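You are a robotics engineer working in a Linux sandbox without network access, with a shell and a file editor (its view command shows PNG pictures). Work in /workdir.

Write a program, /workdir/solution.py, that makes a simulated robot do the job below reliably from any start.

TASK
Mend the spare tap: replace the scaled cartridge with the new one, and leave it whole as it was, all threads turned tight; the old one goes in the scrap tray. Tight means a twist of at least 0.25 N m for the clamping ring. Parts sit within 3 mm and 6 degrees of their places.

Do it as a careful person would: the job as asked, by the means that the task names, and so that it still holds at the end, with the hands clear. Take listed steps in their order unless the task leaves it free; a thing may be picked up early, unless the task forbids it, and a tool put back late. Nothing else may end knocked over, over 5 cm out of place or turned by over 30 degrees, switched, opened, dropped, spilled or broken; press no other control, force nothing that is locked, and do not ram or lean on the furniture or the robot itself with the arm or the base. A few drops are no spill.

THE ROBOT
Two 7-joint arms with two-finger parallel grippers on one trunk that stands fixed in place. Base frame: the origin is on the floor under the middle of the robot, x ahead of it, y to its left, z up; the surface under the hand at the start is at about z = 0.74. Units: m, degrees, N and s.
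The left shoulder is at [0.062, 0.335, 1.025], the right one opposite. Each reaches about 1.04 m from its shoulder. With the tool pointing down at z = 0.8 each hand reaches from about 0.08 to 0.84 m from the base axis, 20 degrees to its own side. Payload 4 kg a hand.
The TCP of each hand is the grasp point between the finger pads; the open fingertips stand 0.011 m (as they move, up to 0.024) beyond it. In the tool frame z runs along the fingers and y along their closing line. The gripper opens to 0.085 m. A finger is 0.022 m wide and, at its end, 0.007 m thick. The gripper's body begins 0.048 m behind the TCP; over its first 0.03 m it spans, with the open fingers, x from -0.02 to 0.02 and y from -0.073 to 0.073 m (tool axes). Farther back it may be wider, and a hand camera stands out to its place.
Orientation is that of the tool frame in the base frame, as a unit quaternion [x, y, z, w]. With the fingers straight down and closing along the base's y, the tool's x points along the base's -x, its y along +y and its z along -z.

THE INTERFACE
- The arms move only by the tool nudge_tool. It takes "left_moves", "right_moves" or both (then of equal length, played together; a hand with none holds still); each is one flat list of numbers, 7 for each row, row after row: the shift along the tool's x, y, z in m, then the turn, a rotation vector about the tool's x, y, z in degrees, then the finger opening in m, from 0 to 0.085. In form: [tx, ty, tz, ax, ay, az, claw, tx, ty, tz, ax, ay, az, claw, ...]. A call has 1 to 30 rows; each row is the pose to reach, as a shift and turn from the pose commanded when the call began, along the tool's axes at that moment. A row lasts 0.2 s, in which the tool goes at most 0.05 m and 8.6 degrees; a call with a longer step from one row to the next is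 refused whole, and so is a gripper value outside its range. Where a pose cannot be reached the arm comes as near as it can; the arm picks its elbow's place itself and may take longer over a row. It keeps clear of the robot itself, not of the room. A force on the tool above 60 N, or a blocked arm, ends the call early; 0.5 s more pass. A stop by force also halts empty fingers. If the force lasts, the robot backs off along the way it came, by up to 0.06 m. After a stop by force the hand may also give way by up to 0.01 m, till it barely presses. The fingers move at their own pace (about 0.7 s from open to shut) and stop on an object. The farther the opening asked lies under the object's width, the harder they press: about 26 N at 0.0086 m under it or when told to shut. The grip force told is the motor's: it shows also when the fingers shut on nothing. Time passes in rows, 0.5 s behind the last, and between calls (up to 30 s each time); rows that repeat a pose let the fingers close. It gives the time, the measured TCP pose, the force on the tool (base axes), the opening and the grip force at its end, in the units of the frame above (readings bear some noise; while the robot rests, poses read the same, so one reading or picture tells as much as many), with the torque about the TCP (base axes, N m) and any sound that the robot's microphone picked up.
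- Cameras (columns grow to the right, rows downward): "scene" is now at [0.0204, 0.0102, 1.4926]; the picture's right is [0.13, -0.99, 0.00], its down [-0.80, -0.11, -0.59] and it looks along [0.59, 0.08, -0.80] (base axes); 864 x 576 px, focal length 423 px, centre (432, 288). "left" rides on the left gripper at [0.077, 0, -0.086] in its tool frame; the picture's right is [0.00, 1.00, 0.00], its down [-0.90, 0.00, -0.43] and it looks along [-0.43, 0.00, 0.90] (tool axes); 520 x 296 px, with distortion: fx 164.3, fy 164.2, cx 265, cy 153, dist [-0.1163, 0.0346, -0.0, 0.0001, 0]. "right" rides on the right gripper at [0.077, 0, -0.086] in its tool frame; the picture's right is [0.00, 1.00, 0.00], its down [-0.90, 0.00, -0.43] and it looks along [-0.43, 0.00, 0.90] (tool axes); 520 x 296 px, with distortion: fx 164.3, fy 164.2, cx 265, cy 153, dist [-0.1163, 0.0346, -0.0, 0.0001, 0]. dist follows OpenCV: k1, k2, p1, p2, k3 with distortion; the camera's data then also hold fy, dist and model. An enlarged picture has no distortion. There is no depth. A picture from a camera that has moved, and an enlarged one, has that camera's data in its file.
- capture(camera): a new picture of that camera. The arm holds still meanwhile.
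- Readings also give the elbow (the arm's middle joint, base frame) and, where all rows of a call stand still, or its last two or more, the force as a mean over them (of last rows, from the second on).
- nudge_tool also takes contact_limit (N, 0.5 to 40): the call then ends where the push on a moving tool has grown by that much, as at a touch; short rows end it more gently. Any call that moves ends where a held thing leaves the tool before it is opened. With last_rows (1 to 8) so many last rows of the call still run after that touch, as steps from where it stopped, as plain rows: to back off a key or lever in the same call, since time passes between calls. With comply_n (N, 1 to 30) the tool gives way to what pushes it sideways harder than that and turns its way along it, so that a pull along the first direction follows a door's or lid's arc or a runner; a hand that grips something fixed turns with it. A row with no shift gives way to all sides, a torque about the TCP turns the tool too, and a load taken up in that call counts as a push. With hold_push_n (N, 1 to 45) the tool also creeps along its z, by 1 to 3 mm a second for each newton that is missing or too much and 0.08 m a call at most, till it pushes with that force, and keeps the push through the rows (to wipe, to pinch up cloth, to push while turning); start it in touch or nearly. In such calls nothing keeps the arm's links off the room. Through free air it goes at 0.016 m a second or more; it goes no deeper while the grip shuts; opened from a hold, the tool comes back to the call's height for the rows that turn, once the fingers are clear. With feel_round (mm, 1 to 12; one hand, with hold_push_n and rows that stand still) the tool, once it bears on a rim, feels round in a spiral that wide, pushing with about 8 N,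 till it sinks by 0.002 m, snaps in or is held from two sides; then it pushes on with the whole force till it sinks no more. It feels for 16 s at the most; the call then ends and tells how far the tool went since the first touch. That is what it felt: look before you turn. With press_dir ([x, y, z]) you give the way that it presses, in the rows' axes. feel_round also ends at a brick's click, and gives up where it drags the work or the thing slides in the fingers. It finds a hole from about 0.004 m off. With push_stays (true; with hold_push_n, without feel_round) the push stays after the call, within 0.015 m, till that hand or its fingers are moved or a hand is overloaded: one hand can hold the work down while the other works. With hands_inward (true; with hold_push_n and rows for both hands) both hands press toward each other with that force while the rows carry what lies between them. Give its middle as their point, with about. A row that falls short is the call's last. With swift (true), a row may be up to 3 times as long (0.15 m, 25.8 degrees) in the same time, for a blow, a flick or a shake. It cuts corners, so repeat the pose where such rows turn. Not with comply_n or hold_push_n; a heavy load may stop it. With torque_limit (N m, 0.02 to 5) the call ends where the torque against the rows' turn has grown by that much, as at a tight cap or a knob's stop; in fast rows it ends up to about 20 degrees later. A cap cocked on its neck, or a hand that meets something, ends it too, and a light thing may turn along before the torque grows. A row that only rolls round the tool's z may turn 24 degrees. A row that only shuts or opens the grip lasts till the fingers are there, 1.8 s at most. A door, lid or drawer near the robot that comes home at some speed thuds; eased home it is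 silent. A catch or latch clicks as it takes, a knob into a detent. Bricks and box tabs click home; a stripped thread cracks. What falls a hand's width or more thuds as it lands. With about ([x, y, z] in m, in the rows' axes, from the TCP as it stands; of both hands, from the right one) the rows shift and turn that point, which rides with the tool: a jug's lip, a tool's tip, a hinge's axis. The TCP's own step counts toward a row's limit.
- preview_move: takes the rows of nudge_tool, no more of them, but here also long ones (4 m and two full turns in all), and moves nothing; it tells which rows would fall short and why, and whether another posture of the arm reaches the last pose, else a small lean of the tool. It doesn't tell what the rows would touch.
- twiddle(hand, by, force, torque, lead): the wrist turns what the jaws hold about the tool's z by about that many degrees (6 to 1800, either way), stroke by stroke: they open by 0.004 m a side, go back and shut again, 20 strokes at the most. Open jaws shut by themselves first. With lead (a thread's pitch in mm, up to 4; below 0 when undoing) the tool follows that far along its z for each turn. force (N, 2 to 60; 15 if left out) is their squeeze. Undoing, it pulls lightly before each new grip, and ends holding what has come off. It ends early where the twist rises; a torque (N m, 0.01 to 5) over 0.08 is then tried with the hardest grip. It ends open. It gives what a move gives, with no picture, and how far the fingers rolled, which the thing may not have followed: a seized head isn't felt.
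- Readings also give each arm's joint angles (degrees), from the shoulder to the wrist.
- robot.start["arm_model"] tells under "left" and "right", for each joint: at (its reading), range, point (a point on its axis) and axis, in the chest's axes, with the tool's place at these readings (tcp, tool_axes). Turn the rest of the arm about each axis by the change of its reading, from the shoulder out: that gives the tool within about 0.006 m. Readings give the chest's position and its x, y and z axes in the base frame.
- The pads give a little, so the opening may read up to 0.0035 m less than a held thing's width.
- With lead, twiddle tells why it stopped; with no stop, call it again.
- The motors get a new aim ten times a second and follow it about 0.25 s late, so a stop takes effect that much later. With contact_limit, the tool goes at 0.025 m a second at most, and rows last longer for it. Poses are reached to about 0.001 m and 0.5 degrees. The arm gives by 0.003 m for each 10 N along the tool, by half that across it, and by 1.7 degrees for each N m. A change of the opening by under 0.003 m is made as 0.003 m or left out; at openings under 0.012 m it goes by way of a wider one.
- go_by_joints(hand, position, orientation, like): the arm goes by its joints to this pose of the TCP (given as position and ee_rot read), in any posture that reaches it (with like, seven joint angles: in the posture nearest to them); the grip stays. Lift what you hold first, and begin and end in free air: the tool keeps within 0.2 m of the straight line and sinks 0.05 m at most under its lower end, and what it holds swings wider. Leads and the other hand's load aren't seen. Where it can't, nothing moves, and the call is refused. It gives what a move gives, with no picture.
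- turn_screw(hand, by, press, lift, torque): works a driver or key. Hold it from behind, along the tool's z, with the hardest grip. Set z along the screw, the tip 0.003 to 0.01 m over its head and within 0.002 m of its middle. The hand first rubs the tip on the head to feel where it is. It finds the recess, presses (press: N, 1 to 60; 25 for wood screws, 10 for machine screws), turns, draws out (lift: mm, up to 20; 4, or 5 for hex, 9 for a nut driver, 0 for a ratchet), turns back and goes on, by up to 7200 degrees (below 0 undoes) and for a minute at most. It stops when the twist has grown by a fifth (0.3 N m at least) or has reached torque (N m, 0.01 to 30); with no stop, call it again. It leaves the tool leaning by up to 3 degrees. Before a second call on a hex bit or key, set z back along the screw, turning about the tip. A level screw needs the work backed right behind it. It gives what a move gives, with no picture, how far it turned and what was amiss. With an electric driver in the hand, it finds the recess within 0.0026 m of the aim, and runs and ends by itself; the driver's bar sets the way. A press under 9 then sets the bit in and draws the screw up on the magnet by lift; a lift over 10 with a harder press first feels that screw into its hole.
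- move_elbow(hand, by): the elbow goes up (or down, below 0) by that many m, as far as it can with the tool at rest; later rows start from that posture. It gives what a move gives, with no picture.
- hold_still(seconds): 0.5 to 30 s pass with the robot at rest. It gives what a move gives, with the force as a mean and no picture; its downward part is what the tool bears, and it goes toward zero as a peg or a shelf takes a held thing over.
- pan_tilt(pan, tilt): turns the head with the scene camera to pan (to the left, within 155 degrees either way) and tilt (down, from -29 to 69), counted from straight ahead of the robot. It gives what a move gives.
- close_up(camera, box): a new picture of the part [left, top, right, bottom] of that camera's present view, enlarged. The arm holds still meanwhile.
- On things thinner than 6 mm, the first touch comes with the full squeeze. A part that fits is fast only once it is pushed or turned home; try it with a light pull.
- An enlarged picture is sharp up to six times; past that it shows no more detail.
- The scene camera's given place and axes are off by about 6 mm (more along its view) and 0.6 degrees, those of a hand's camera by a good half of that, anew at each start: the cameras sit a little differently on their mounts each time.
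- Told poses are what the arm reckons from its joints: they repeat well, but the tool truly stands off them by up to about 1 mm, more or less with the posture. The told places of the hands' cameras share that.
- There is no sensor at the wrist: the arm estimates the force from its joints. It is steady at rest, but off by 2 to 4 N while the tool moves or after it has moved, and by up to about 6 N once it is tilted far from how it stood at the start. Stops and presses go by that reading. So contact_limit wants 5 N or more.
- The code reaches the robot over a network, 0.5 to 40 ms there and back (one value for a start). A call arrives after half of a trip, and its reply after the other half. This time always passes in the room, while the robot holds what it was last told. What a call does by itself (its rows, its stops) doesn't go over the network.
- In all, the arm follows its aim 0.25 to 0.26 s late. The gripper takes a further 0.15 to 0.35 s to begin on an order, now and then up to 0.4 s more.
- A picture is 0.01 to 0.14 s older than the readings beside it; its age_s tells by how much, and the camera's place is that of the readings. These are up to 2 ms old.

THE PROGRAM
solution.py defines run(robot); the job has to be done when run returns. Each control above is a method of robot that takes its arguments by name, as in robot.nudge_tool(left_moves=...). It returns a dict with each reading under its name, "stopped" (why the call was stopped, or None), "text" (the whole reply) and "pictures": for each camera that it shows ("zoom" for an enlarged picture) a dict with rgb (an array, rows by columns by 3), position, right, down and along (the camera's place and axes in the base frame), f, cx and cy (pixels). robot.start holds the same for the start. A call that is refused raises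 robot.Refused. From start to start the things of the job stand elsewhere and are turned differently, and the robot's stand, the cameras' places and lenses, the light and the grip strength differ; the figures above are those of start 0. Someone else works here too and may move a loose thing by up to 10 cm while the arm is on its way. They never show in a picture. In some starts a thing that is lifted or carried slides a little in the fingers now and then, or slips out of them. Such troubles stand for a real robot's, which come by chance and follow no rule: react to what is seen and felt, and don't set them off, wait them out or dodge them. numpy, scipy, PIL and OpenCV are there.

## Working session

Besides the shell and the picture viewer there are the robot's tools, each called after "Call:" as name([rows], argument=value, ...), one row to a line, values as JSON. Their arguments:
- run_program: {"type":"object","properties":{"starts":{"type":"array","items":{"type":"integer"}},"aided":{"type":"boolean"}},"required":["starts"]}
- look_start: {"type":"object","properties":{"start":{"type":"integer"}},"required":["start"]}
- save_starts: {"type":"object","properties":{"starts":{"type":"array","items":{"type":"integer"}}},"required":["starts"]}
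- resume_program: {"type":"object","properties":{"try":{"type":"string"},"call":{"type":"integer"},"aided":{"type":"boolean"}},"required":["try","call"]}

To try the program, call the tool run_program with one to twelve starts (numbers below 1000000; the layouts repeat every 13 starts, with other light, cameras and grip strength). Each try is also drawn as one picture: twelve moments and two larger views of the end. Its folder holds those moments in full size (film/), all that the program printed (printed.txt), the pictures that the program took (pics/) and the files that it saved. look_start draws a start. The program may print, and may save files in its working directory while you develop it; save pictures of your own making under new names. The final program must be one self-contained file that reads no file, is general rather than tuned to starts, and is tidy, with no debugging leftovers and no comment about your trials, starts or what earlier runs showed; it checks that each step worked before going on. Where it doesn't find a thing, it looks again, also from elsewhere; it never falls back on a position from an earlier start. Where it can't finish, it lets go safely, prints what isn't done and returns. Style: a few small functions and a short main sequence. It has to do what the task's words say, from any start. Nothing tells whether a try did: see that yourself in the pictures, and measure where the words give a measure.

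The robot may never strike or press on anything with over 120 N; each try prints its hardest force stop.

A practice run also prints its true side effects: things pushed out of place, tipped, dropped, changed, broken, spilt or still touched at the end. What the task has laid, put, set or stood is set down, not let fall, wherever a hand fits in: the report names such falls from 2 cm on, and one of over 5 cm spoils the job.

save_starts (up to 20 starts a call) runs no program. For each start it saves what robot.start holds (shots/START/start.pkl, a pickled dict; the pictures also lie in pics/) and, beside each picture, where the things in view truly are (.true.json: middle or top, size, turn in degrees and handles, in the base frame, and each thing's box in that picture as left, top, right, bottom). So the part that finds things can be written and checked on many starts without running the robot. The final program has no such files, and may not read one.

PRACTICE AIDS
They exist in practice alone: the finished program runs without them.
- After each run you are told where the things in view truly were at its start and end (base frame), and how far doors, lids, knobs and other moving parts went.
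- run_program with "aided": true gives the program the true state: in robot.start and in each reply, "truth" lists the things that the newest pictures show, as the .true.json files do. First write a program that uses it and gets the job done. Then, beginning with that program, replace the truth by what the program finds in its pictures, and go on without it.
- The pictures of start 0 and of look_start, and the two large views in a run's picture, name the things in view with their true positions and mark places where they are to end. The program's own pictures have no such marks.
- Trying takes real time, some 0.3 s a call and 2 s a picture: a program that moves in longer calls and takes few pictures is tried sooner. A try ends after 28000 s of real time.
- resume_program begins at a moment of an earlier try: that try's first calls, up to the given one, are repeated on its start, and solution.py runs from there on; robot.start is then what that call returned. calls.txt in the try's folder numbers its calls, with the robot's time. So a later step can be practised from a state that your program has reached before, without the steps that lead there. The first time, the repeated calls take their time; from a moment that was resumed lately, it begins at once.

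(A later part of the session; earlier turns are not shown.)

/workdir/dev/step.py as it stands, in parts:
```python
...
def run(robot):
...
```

View /tmp/a.png

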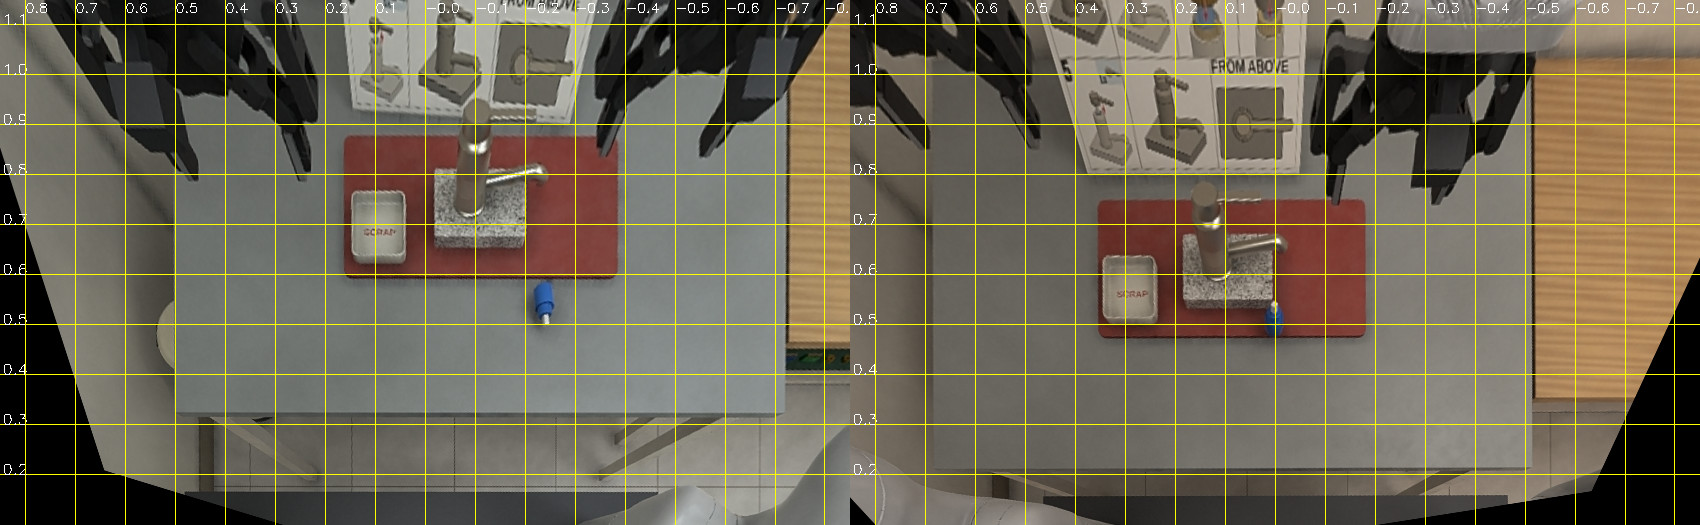

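```bash
cd /workdir && ls && ls runs dev && cat dev/lib1.py && cat dev/step.py
```

```text
dev
pics
runs
shots
solution.py
start0
dev:
lib0.py
lib1.py
mont.py
step.py

runs:
002_start0
003_start10
004_start10
005_start10
006_start10
007_start10
008_start10
009_start10
010_start10
011_start10
012_start10
013_start10
014_start10
015_start10
016_start10
import numpy as np, cv2, pickle
from scipy.spatial.transform import Rotation as Rot
np.set_printoptions(precision=4, suppress=True, linewidth=160)
DOWN = Rot.from_quat([0, 1, 0, 0])
def attitude(yaw, lean=(0, 0)):
    return Rot.from_rotvec([lean[0], lean[1], 0], degrees=True) * Rot.from_euler("z", yaw, degrees=True) * DOWN
class Arm:
    def __init__(s, robot, side, yaw=None):
        s.robot, s.side = robot, side
        s.r = robot.start
        s.claw = 0.085 if s.r[side + "_gripper_force"] < 1 and s.r[side + "_width"] > 0.084 else (0.0 if s.r[side + "_gripper_force"] > 1 else s.r[side + "_width"])
        q7 = s.r[side + "_joint angles"][6]
        s.yaw = (160 - q7) * (1 if side == "left" else -1)
        s.sync()
    pos = property(lambda s: np.array(s.r[s.side + "_position"]))
    rot = property(lambda s: Rot.from_quat(s.r[s.side + "_ee_rot"]))
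    force = property(lambda s: np.array(s.r[s.side + "_wrist_force"]))
    torque = property(lambda s: np.array(s.r[s.side + "_wrist_torque"]))
    width = property(lambda s: s.r[s.side + "_width"])
    def angles(s):
        z = s.rot.apply([0, 0, 1]); ax = np.cross([0, 0, -1], z); n = np.linalg.norm(ax)
        lean = ax / max(n, 1e-9) * np.degrees(np.arctan2(n, -z[2]))
        yaw = (Rot.from_rotvec(lean, degrees=True).inv() * s.rot * DOWN.inv()).as_rotvec(degrees=True)[2]
        return s.yaw + (yaw - s.yaw + 180) % 360 - 180, lean[:2]
    def sync(s):
        s.cp = s.pos; s.yaw, s.lean = s.angles()
    def show(s, tag=""):
        r = s.r; y, l = s.angles()
        extra = [l[:90] for l in r["text"].split("\n") if not l.startswith(("left_", "right_", "chest", "head", "time")) and "joints allow" not in l]
        print(f"[{tag}] t={r['time']} p={s.pos} yaw={y:.1f} l={l.round(1)} F={s.force} T={s.torque} w={s.width} g={r[s.side+'_gripper_force']} q7={r[s.side+'_joint angles'][6]} {extra or ''}")
    def go(s, pos=None, yaw=None, lean=None, claw=None, step=0.04, astep=None, hold=0, tag="go", **kw):
        if claw is not None: s.claw = claw
        pos = s.cp if pos is None else np.array(pos, float)
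        yaw = s.yaw if yaw is None else yaw
        lean = s.lean if lean is None else np.array(lean, float)
        pure = np.linalg.norm(pos - s.cp) < 1e-6 and np.linalg.norm(lean - s.lean) < 1e-6
        astep = astep or (20 if pure else 8)
        while True:
            n = max(1, int(np.ceil(max(np.linalg.norm(pos - s.cp) / step, np.hypot(yaw - s.yaw, np.linalg.norm(lean - s.lean)) / astep))))
            back = attitude(s.yaw, s.lean).inv(); rows = []
            for i in list(range(1, min(n, 30) + 1)) + [n] * min(hold, 30 - n):
                p, y, l = s.cp + (pos - s.cp) * i / n, s.yaw + (yaw - s.yaw) * i / n, s.lean + (lean - s.lean) * i / n
                rows += [*back.apply(p - s.cp), *(back * attitude(y, l)).as_rotvec(degrees=True), s.claw]
            s.r = s.robot.nudge_tool(**{s.side + "_moves": [float(v) for v in rows]}, **kw)
            short = s.r["stopped"] or "out of reach" in s.r["text"] or "hold_push_n" in kw or "comply_n" in kw
            if short:
                s.yaw = (s.yaw + y) / 2; s.sync()
            else: s.cp, s.yaw, s.lean = p, y, l
            if n <= 30 or short: break
        s.show(tag)
    def rel(s, d=(0, 0, 0), turn=0, **kw):
        s.go(s.cp + d, s.yaw + turn, tag="rel", **kw)
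    def grip(s, claw):
        s.go(claw=claw, tag=f"grip {claw}")
    def call(s, name, **kw):
        s.r = getattr(s.robot, name)(**kw)
        s.yaw = (160 - s.r[s.side + "_joint angles"][6]) * (1 if s.side == "left" else -1)
        s.sync(); s.show(name)
def truth(r, name):
    for t in r.get("truth", []):
        if t["name"] == name: return t
def project(pic, p):
    d = np.array(p) - pic["position"]
    x, y = d @ pic["right"] / (d @ pic["along"]), d @ pic["down"] / (d @ pic["along"])
    if "dist" in pic:
        k1, k2 = pic["dist"][:2]; r2 = x * x + y * y; k = 1 + k1 * r2 + k2 * r2 * r2; x, y = x * k, y * k
    return np.array([pic["cx"] + pic["f"] * x, pic["cy"] + pic.get("fy", pic["f"]) * y])
def zoom(robot, cam, p, size):
    pic = robot.capture(camera=cam)["pictures"][cam]
    u, v = project(pic, p); H, W = pic["rgb"].shape[:2]
    h = pic["f"] * size / np.linalg.norm(np.array(p) - pic["position"]) / 2; w = h * W / H
    r = robot.close_up(camera=cam, box=[int(max(0, u - w)), int(max(0, v - h)), int(min(W, u + w)), int(min(H, v + h))])
    for t in r.get("truth", []):
        if any(k in t["name"] for k in WATCH): print("   truth", *[v for k, v in t.items()])
    return r["pictures"]["zoom"]
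WATCH = ["shroud", "lever"]
def press(L, T):
    for f in (18, 22, 26, 30, 35, 40):
        L.go(hold=5, hold_push_n=f, tag=f"push {f}")
        if "heard" in L.r["text"]: break
    zoom(L.robot, "left", T + [0, 0, 0.88], 0.08)
def run(robot):
    L = Arm(robot, "left")
    T = np.array([0.5903, 0.112, 0])
    press(L, T)
    L.grip(0.075)
    L.go([*L.cp[:2], 0.96])
    zoom(robot, "left", T + [0, 0, 0.88], 0.08)
    C = np.array([0.421, 0.301, 0])
    L.go(C + [0, 0, 0.96], 90, (0, 0))
    L.go(C + [0, 0, 0.80])
    L.go(C + [0, 0, 0.7645])
    L.grip(0.0)
    L.go(C + [0, 0, 0.95])
    L.go(T + [0, 0, 0.95])
    if L.width < 0.04: return
    L.go(T + [0.0025, 0.001, 0.942], 90, (0, 0))
    L.rel([0, 0, -0.03], step=0.003, contact_limit=6)
    zoom(robot, "left", T + [0, 0, 0.9], 0.08)
    L.go(hold=2, hold_push_n=10, feel_round=4)
    print(L.r["text"])
    zoom(robot, "left", T + [0, 0, 0.9], 0.08)
    press(L, T)
    L.grip(0.075)
    L.go([*L.cp[:2], 0.96])
    zoom(robot, "left", T + [0, 0, 0.88], 0.08)
    zoom(robot, "scene", T + [0, 0, 0.88], 0.1)
```

View /workdir/start0/pics/000_scene.png

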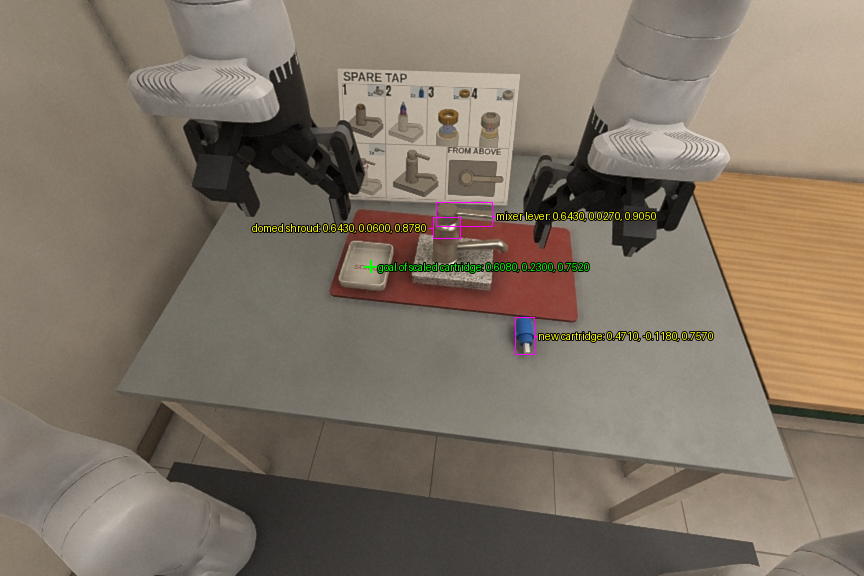

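```bash
cd /workdir && cat dev/mont.py; for d in runs/0*; do echo $d $(ls $d/pics | grep -c png); done; ls runs/005_start10/pics | head -40
```

```text
import sys, cv2, numpy as np, glob, os
# usage: mont.py out cols width files...
out, cols, w = sys.argv[1], int(sys.argv[2]), int(sys.argv[3])
ims = []
for f in sys.argv[4:]:
    im = cv2.imread(f); h = w * 2 // 3
    s = min(w / im.shape[1], h / im.shape[0])
    im = cv2.resize(im, None, fx=s, fy=s, interpolation=cv2.INTER_AREA if s < 1 else cv2.INTER_CUBIC)
    c = np.zeros((h, w, 3), np.uint8); c[:im.shape[0], :im.shape[1]] = im[:h, :w]
    cv2.putText(c, os.path.basename(f)[:-4], (4, 16), 0, 0.5, (0, 255, 255), 1)
    ims.append(c)
hmax = max(np.max(np.nonzero(i.any((1,2)))[0]) for i in ims) + 1
ims = [i[:hmax] for i in ims]
while len(ims) % cols: ims.append(np.zeros_like(ims[0]))
cv2.imwrite(out, np.vstack([np.hstack(ims[i:i + cols]) for i in range(0, len(ims), cols)]))
runs/002_start0 11
runs/003_start10 13
runs/004_start10 8
runs/005_start10 14
runs/006_start10 18
runs/007_start10 20
runs/008_start10 2
runs/009_start10 20
runs/010_start10 16
runs/011_start10 14
runs/012_start10 8
runs/013_start10 0
runs/014_start10 10
runs/015_start10 21
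runs/016_start10 14
058_left.json
058_left.png
059_zoom.json
059_zoom.png
063_left.json
063_left.png
064_zoom.json
064_zoom.png
065_scene.json
065_scene.png
066_zoom.json
066_zoom.png
074_left.json
074_left.png
075_zoom.json
075_zoom.png
078_left.json
078_left.png
079_zoom.json
079_zoom.png
082_left.json
082_left.png
083_zoom.json
083_zoom.png
086_left.json
086_left.png
087_zoom.json
087_zoom.pngls: cannot access 'runs/013_start10/pics': No such file or directory
```

```bash
cd /workdir && python3 - <<'E'
import glob,subprocess
fs=sorted(glob.glob('shots/*/pics/*scene.png'),key=lambda s:int(s.split('/')[1]))
subprocess.run(['python3','dev/mont.py','/tmp/m.png','4','480']+fs)
E
```

```text
(no output)
```

View /tmp/m.png

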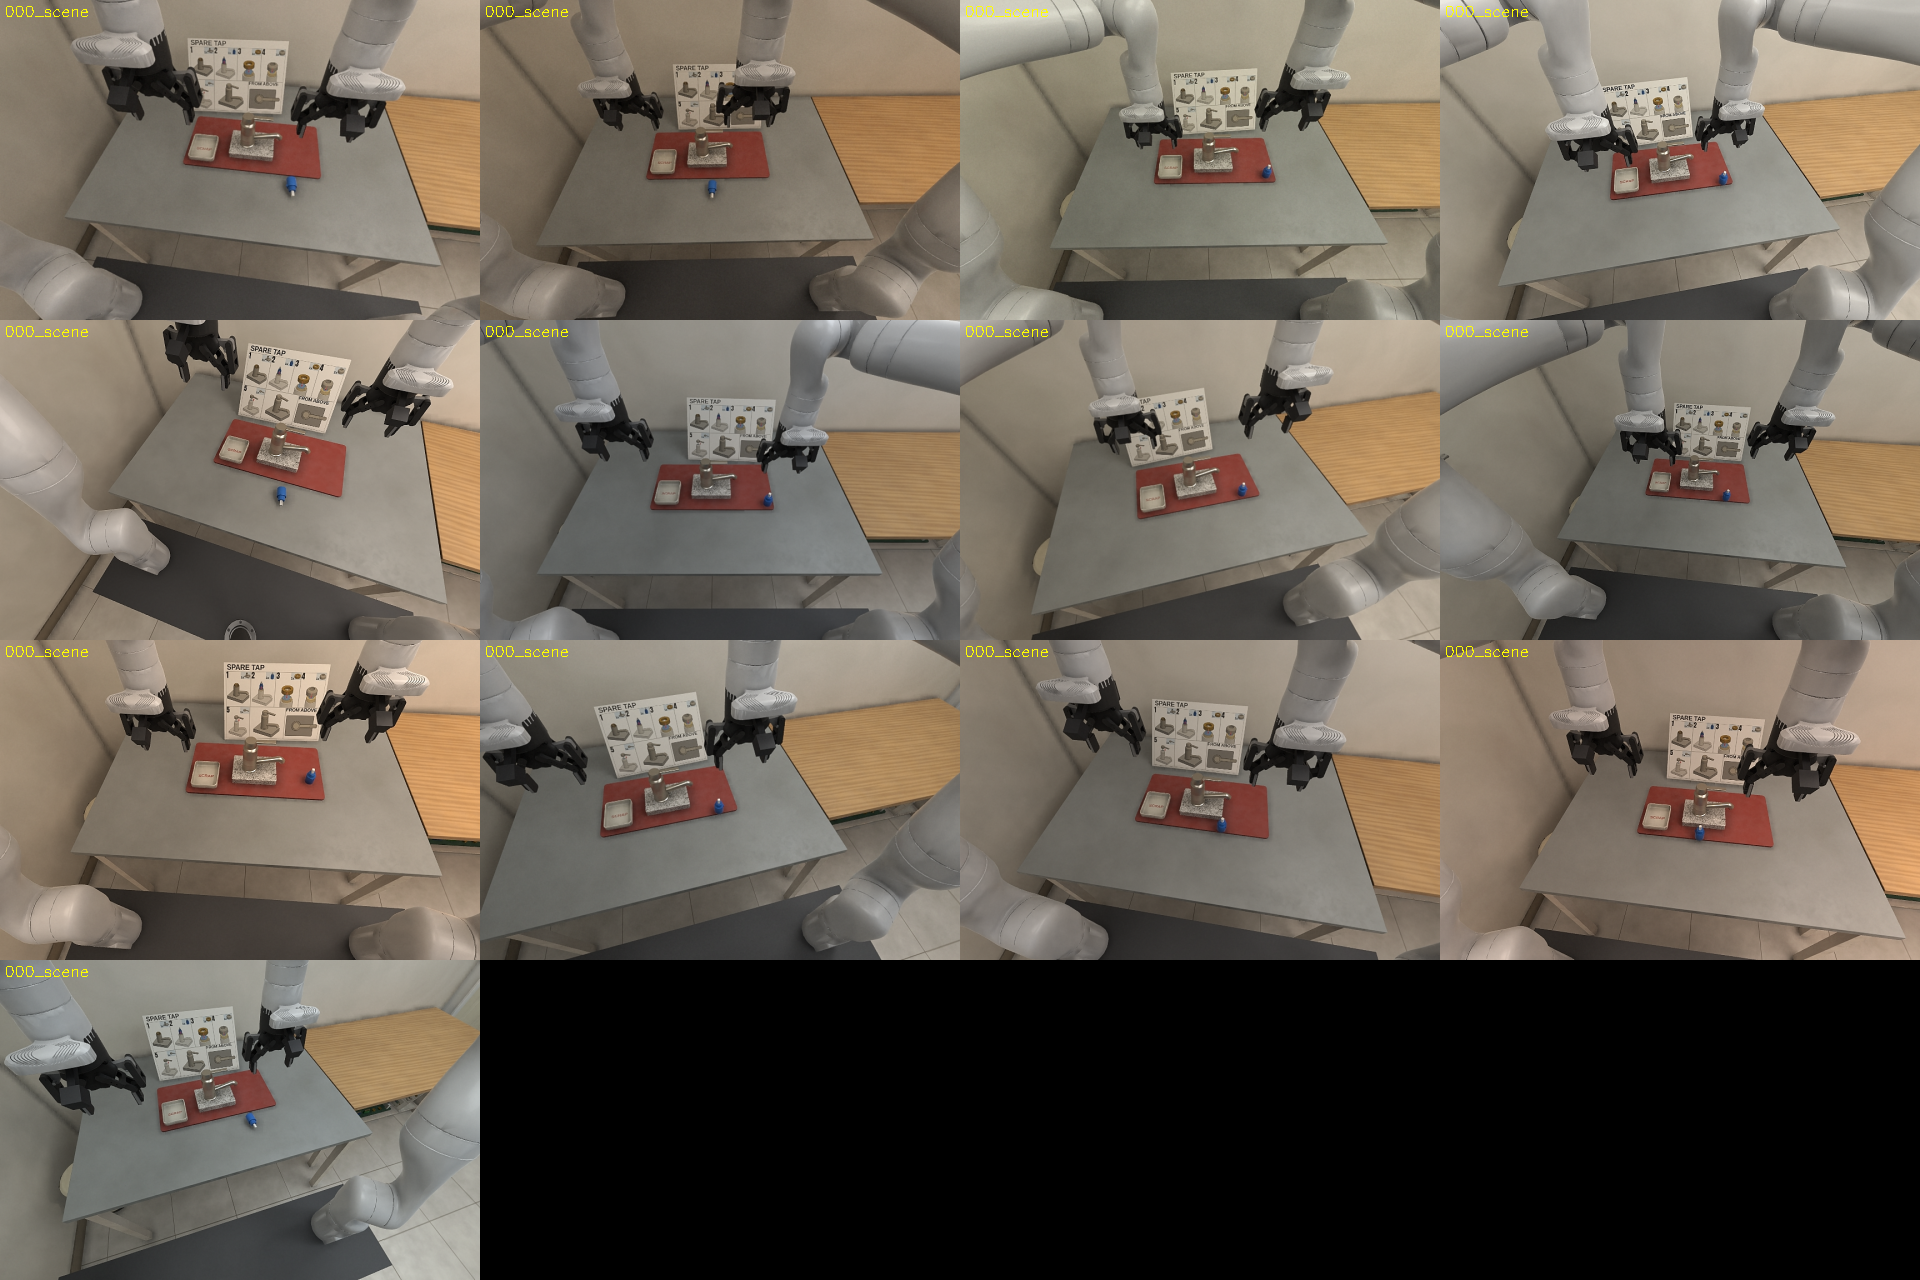

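```bash
cd /workdir && python3 dev/mont.py /tmp/m2.png 5 390 runs/00[3-7]*/pics/*zoom.png
```

```text
(no output)
```

View /tmp/m2.png

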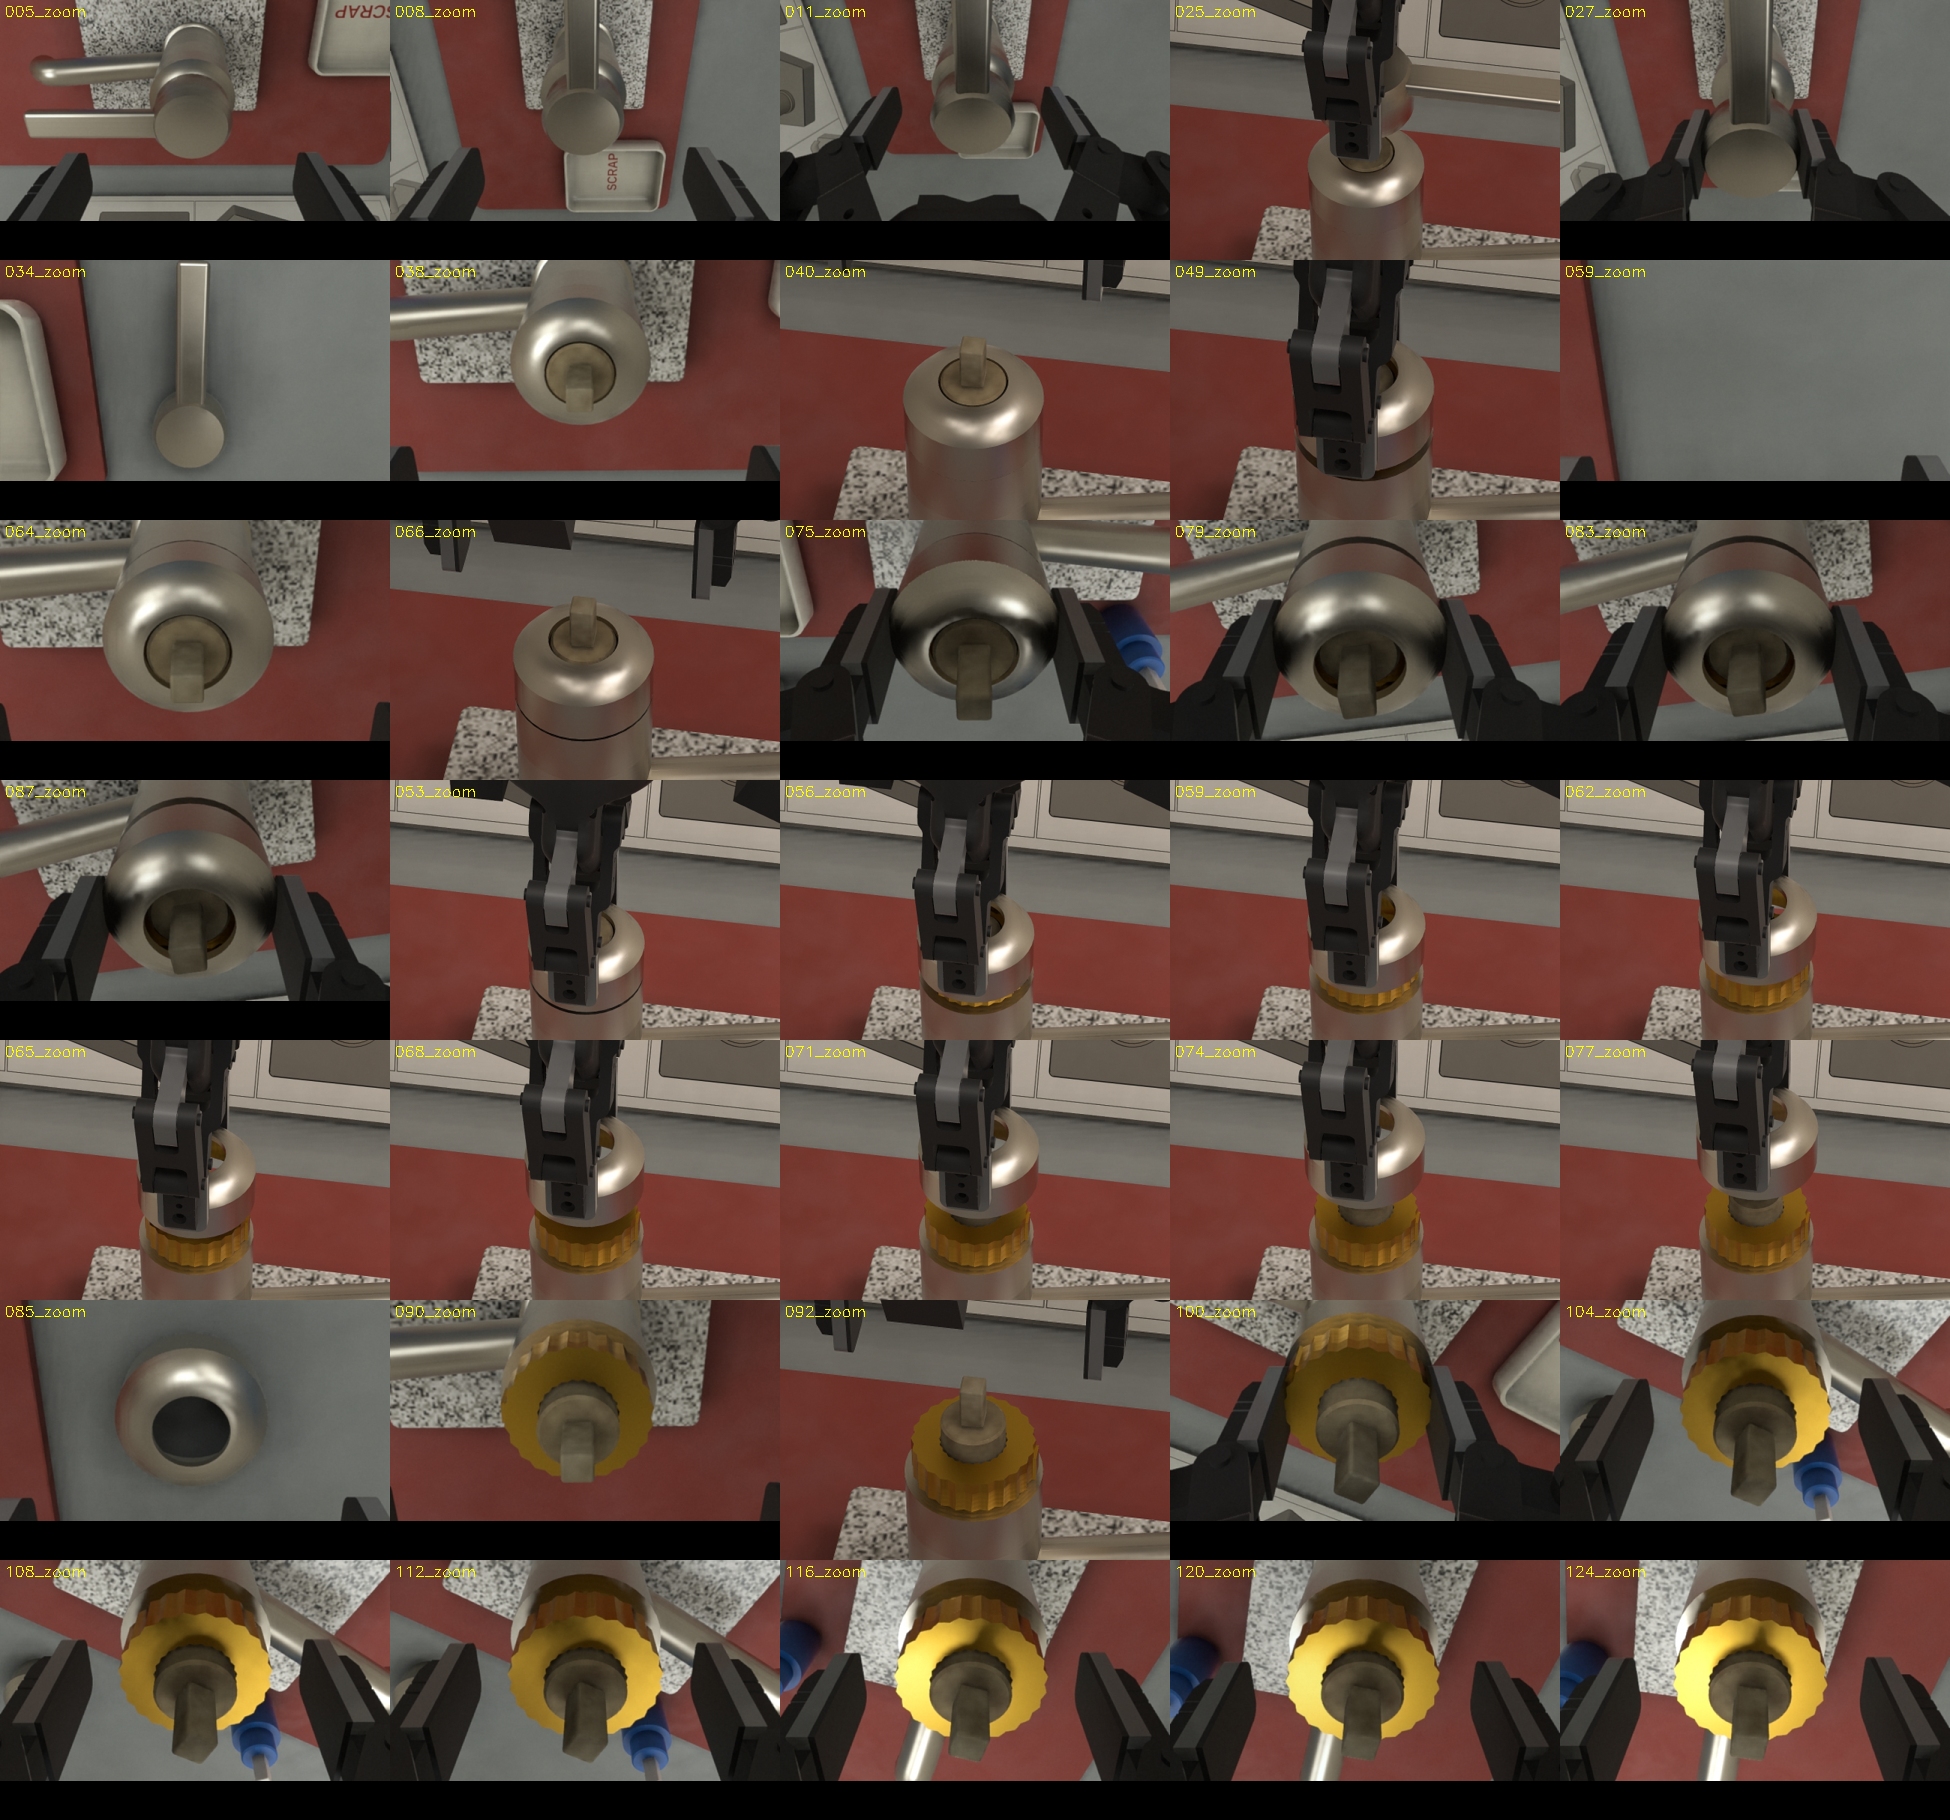

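```bash
cd /workdir && python3 dev/mont.py /tmp/m2.png 6 325 runs/009*/pics/*zoom.png runs/01*/pics/*zoom.png
```

```text
(no output)
```

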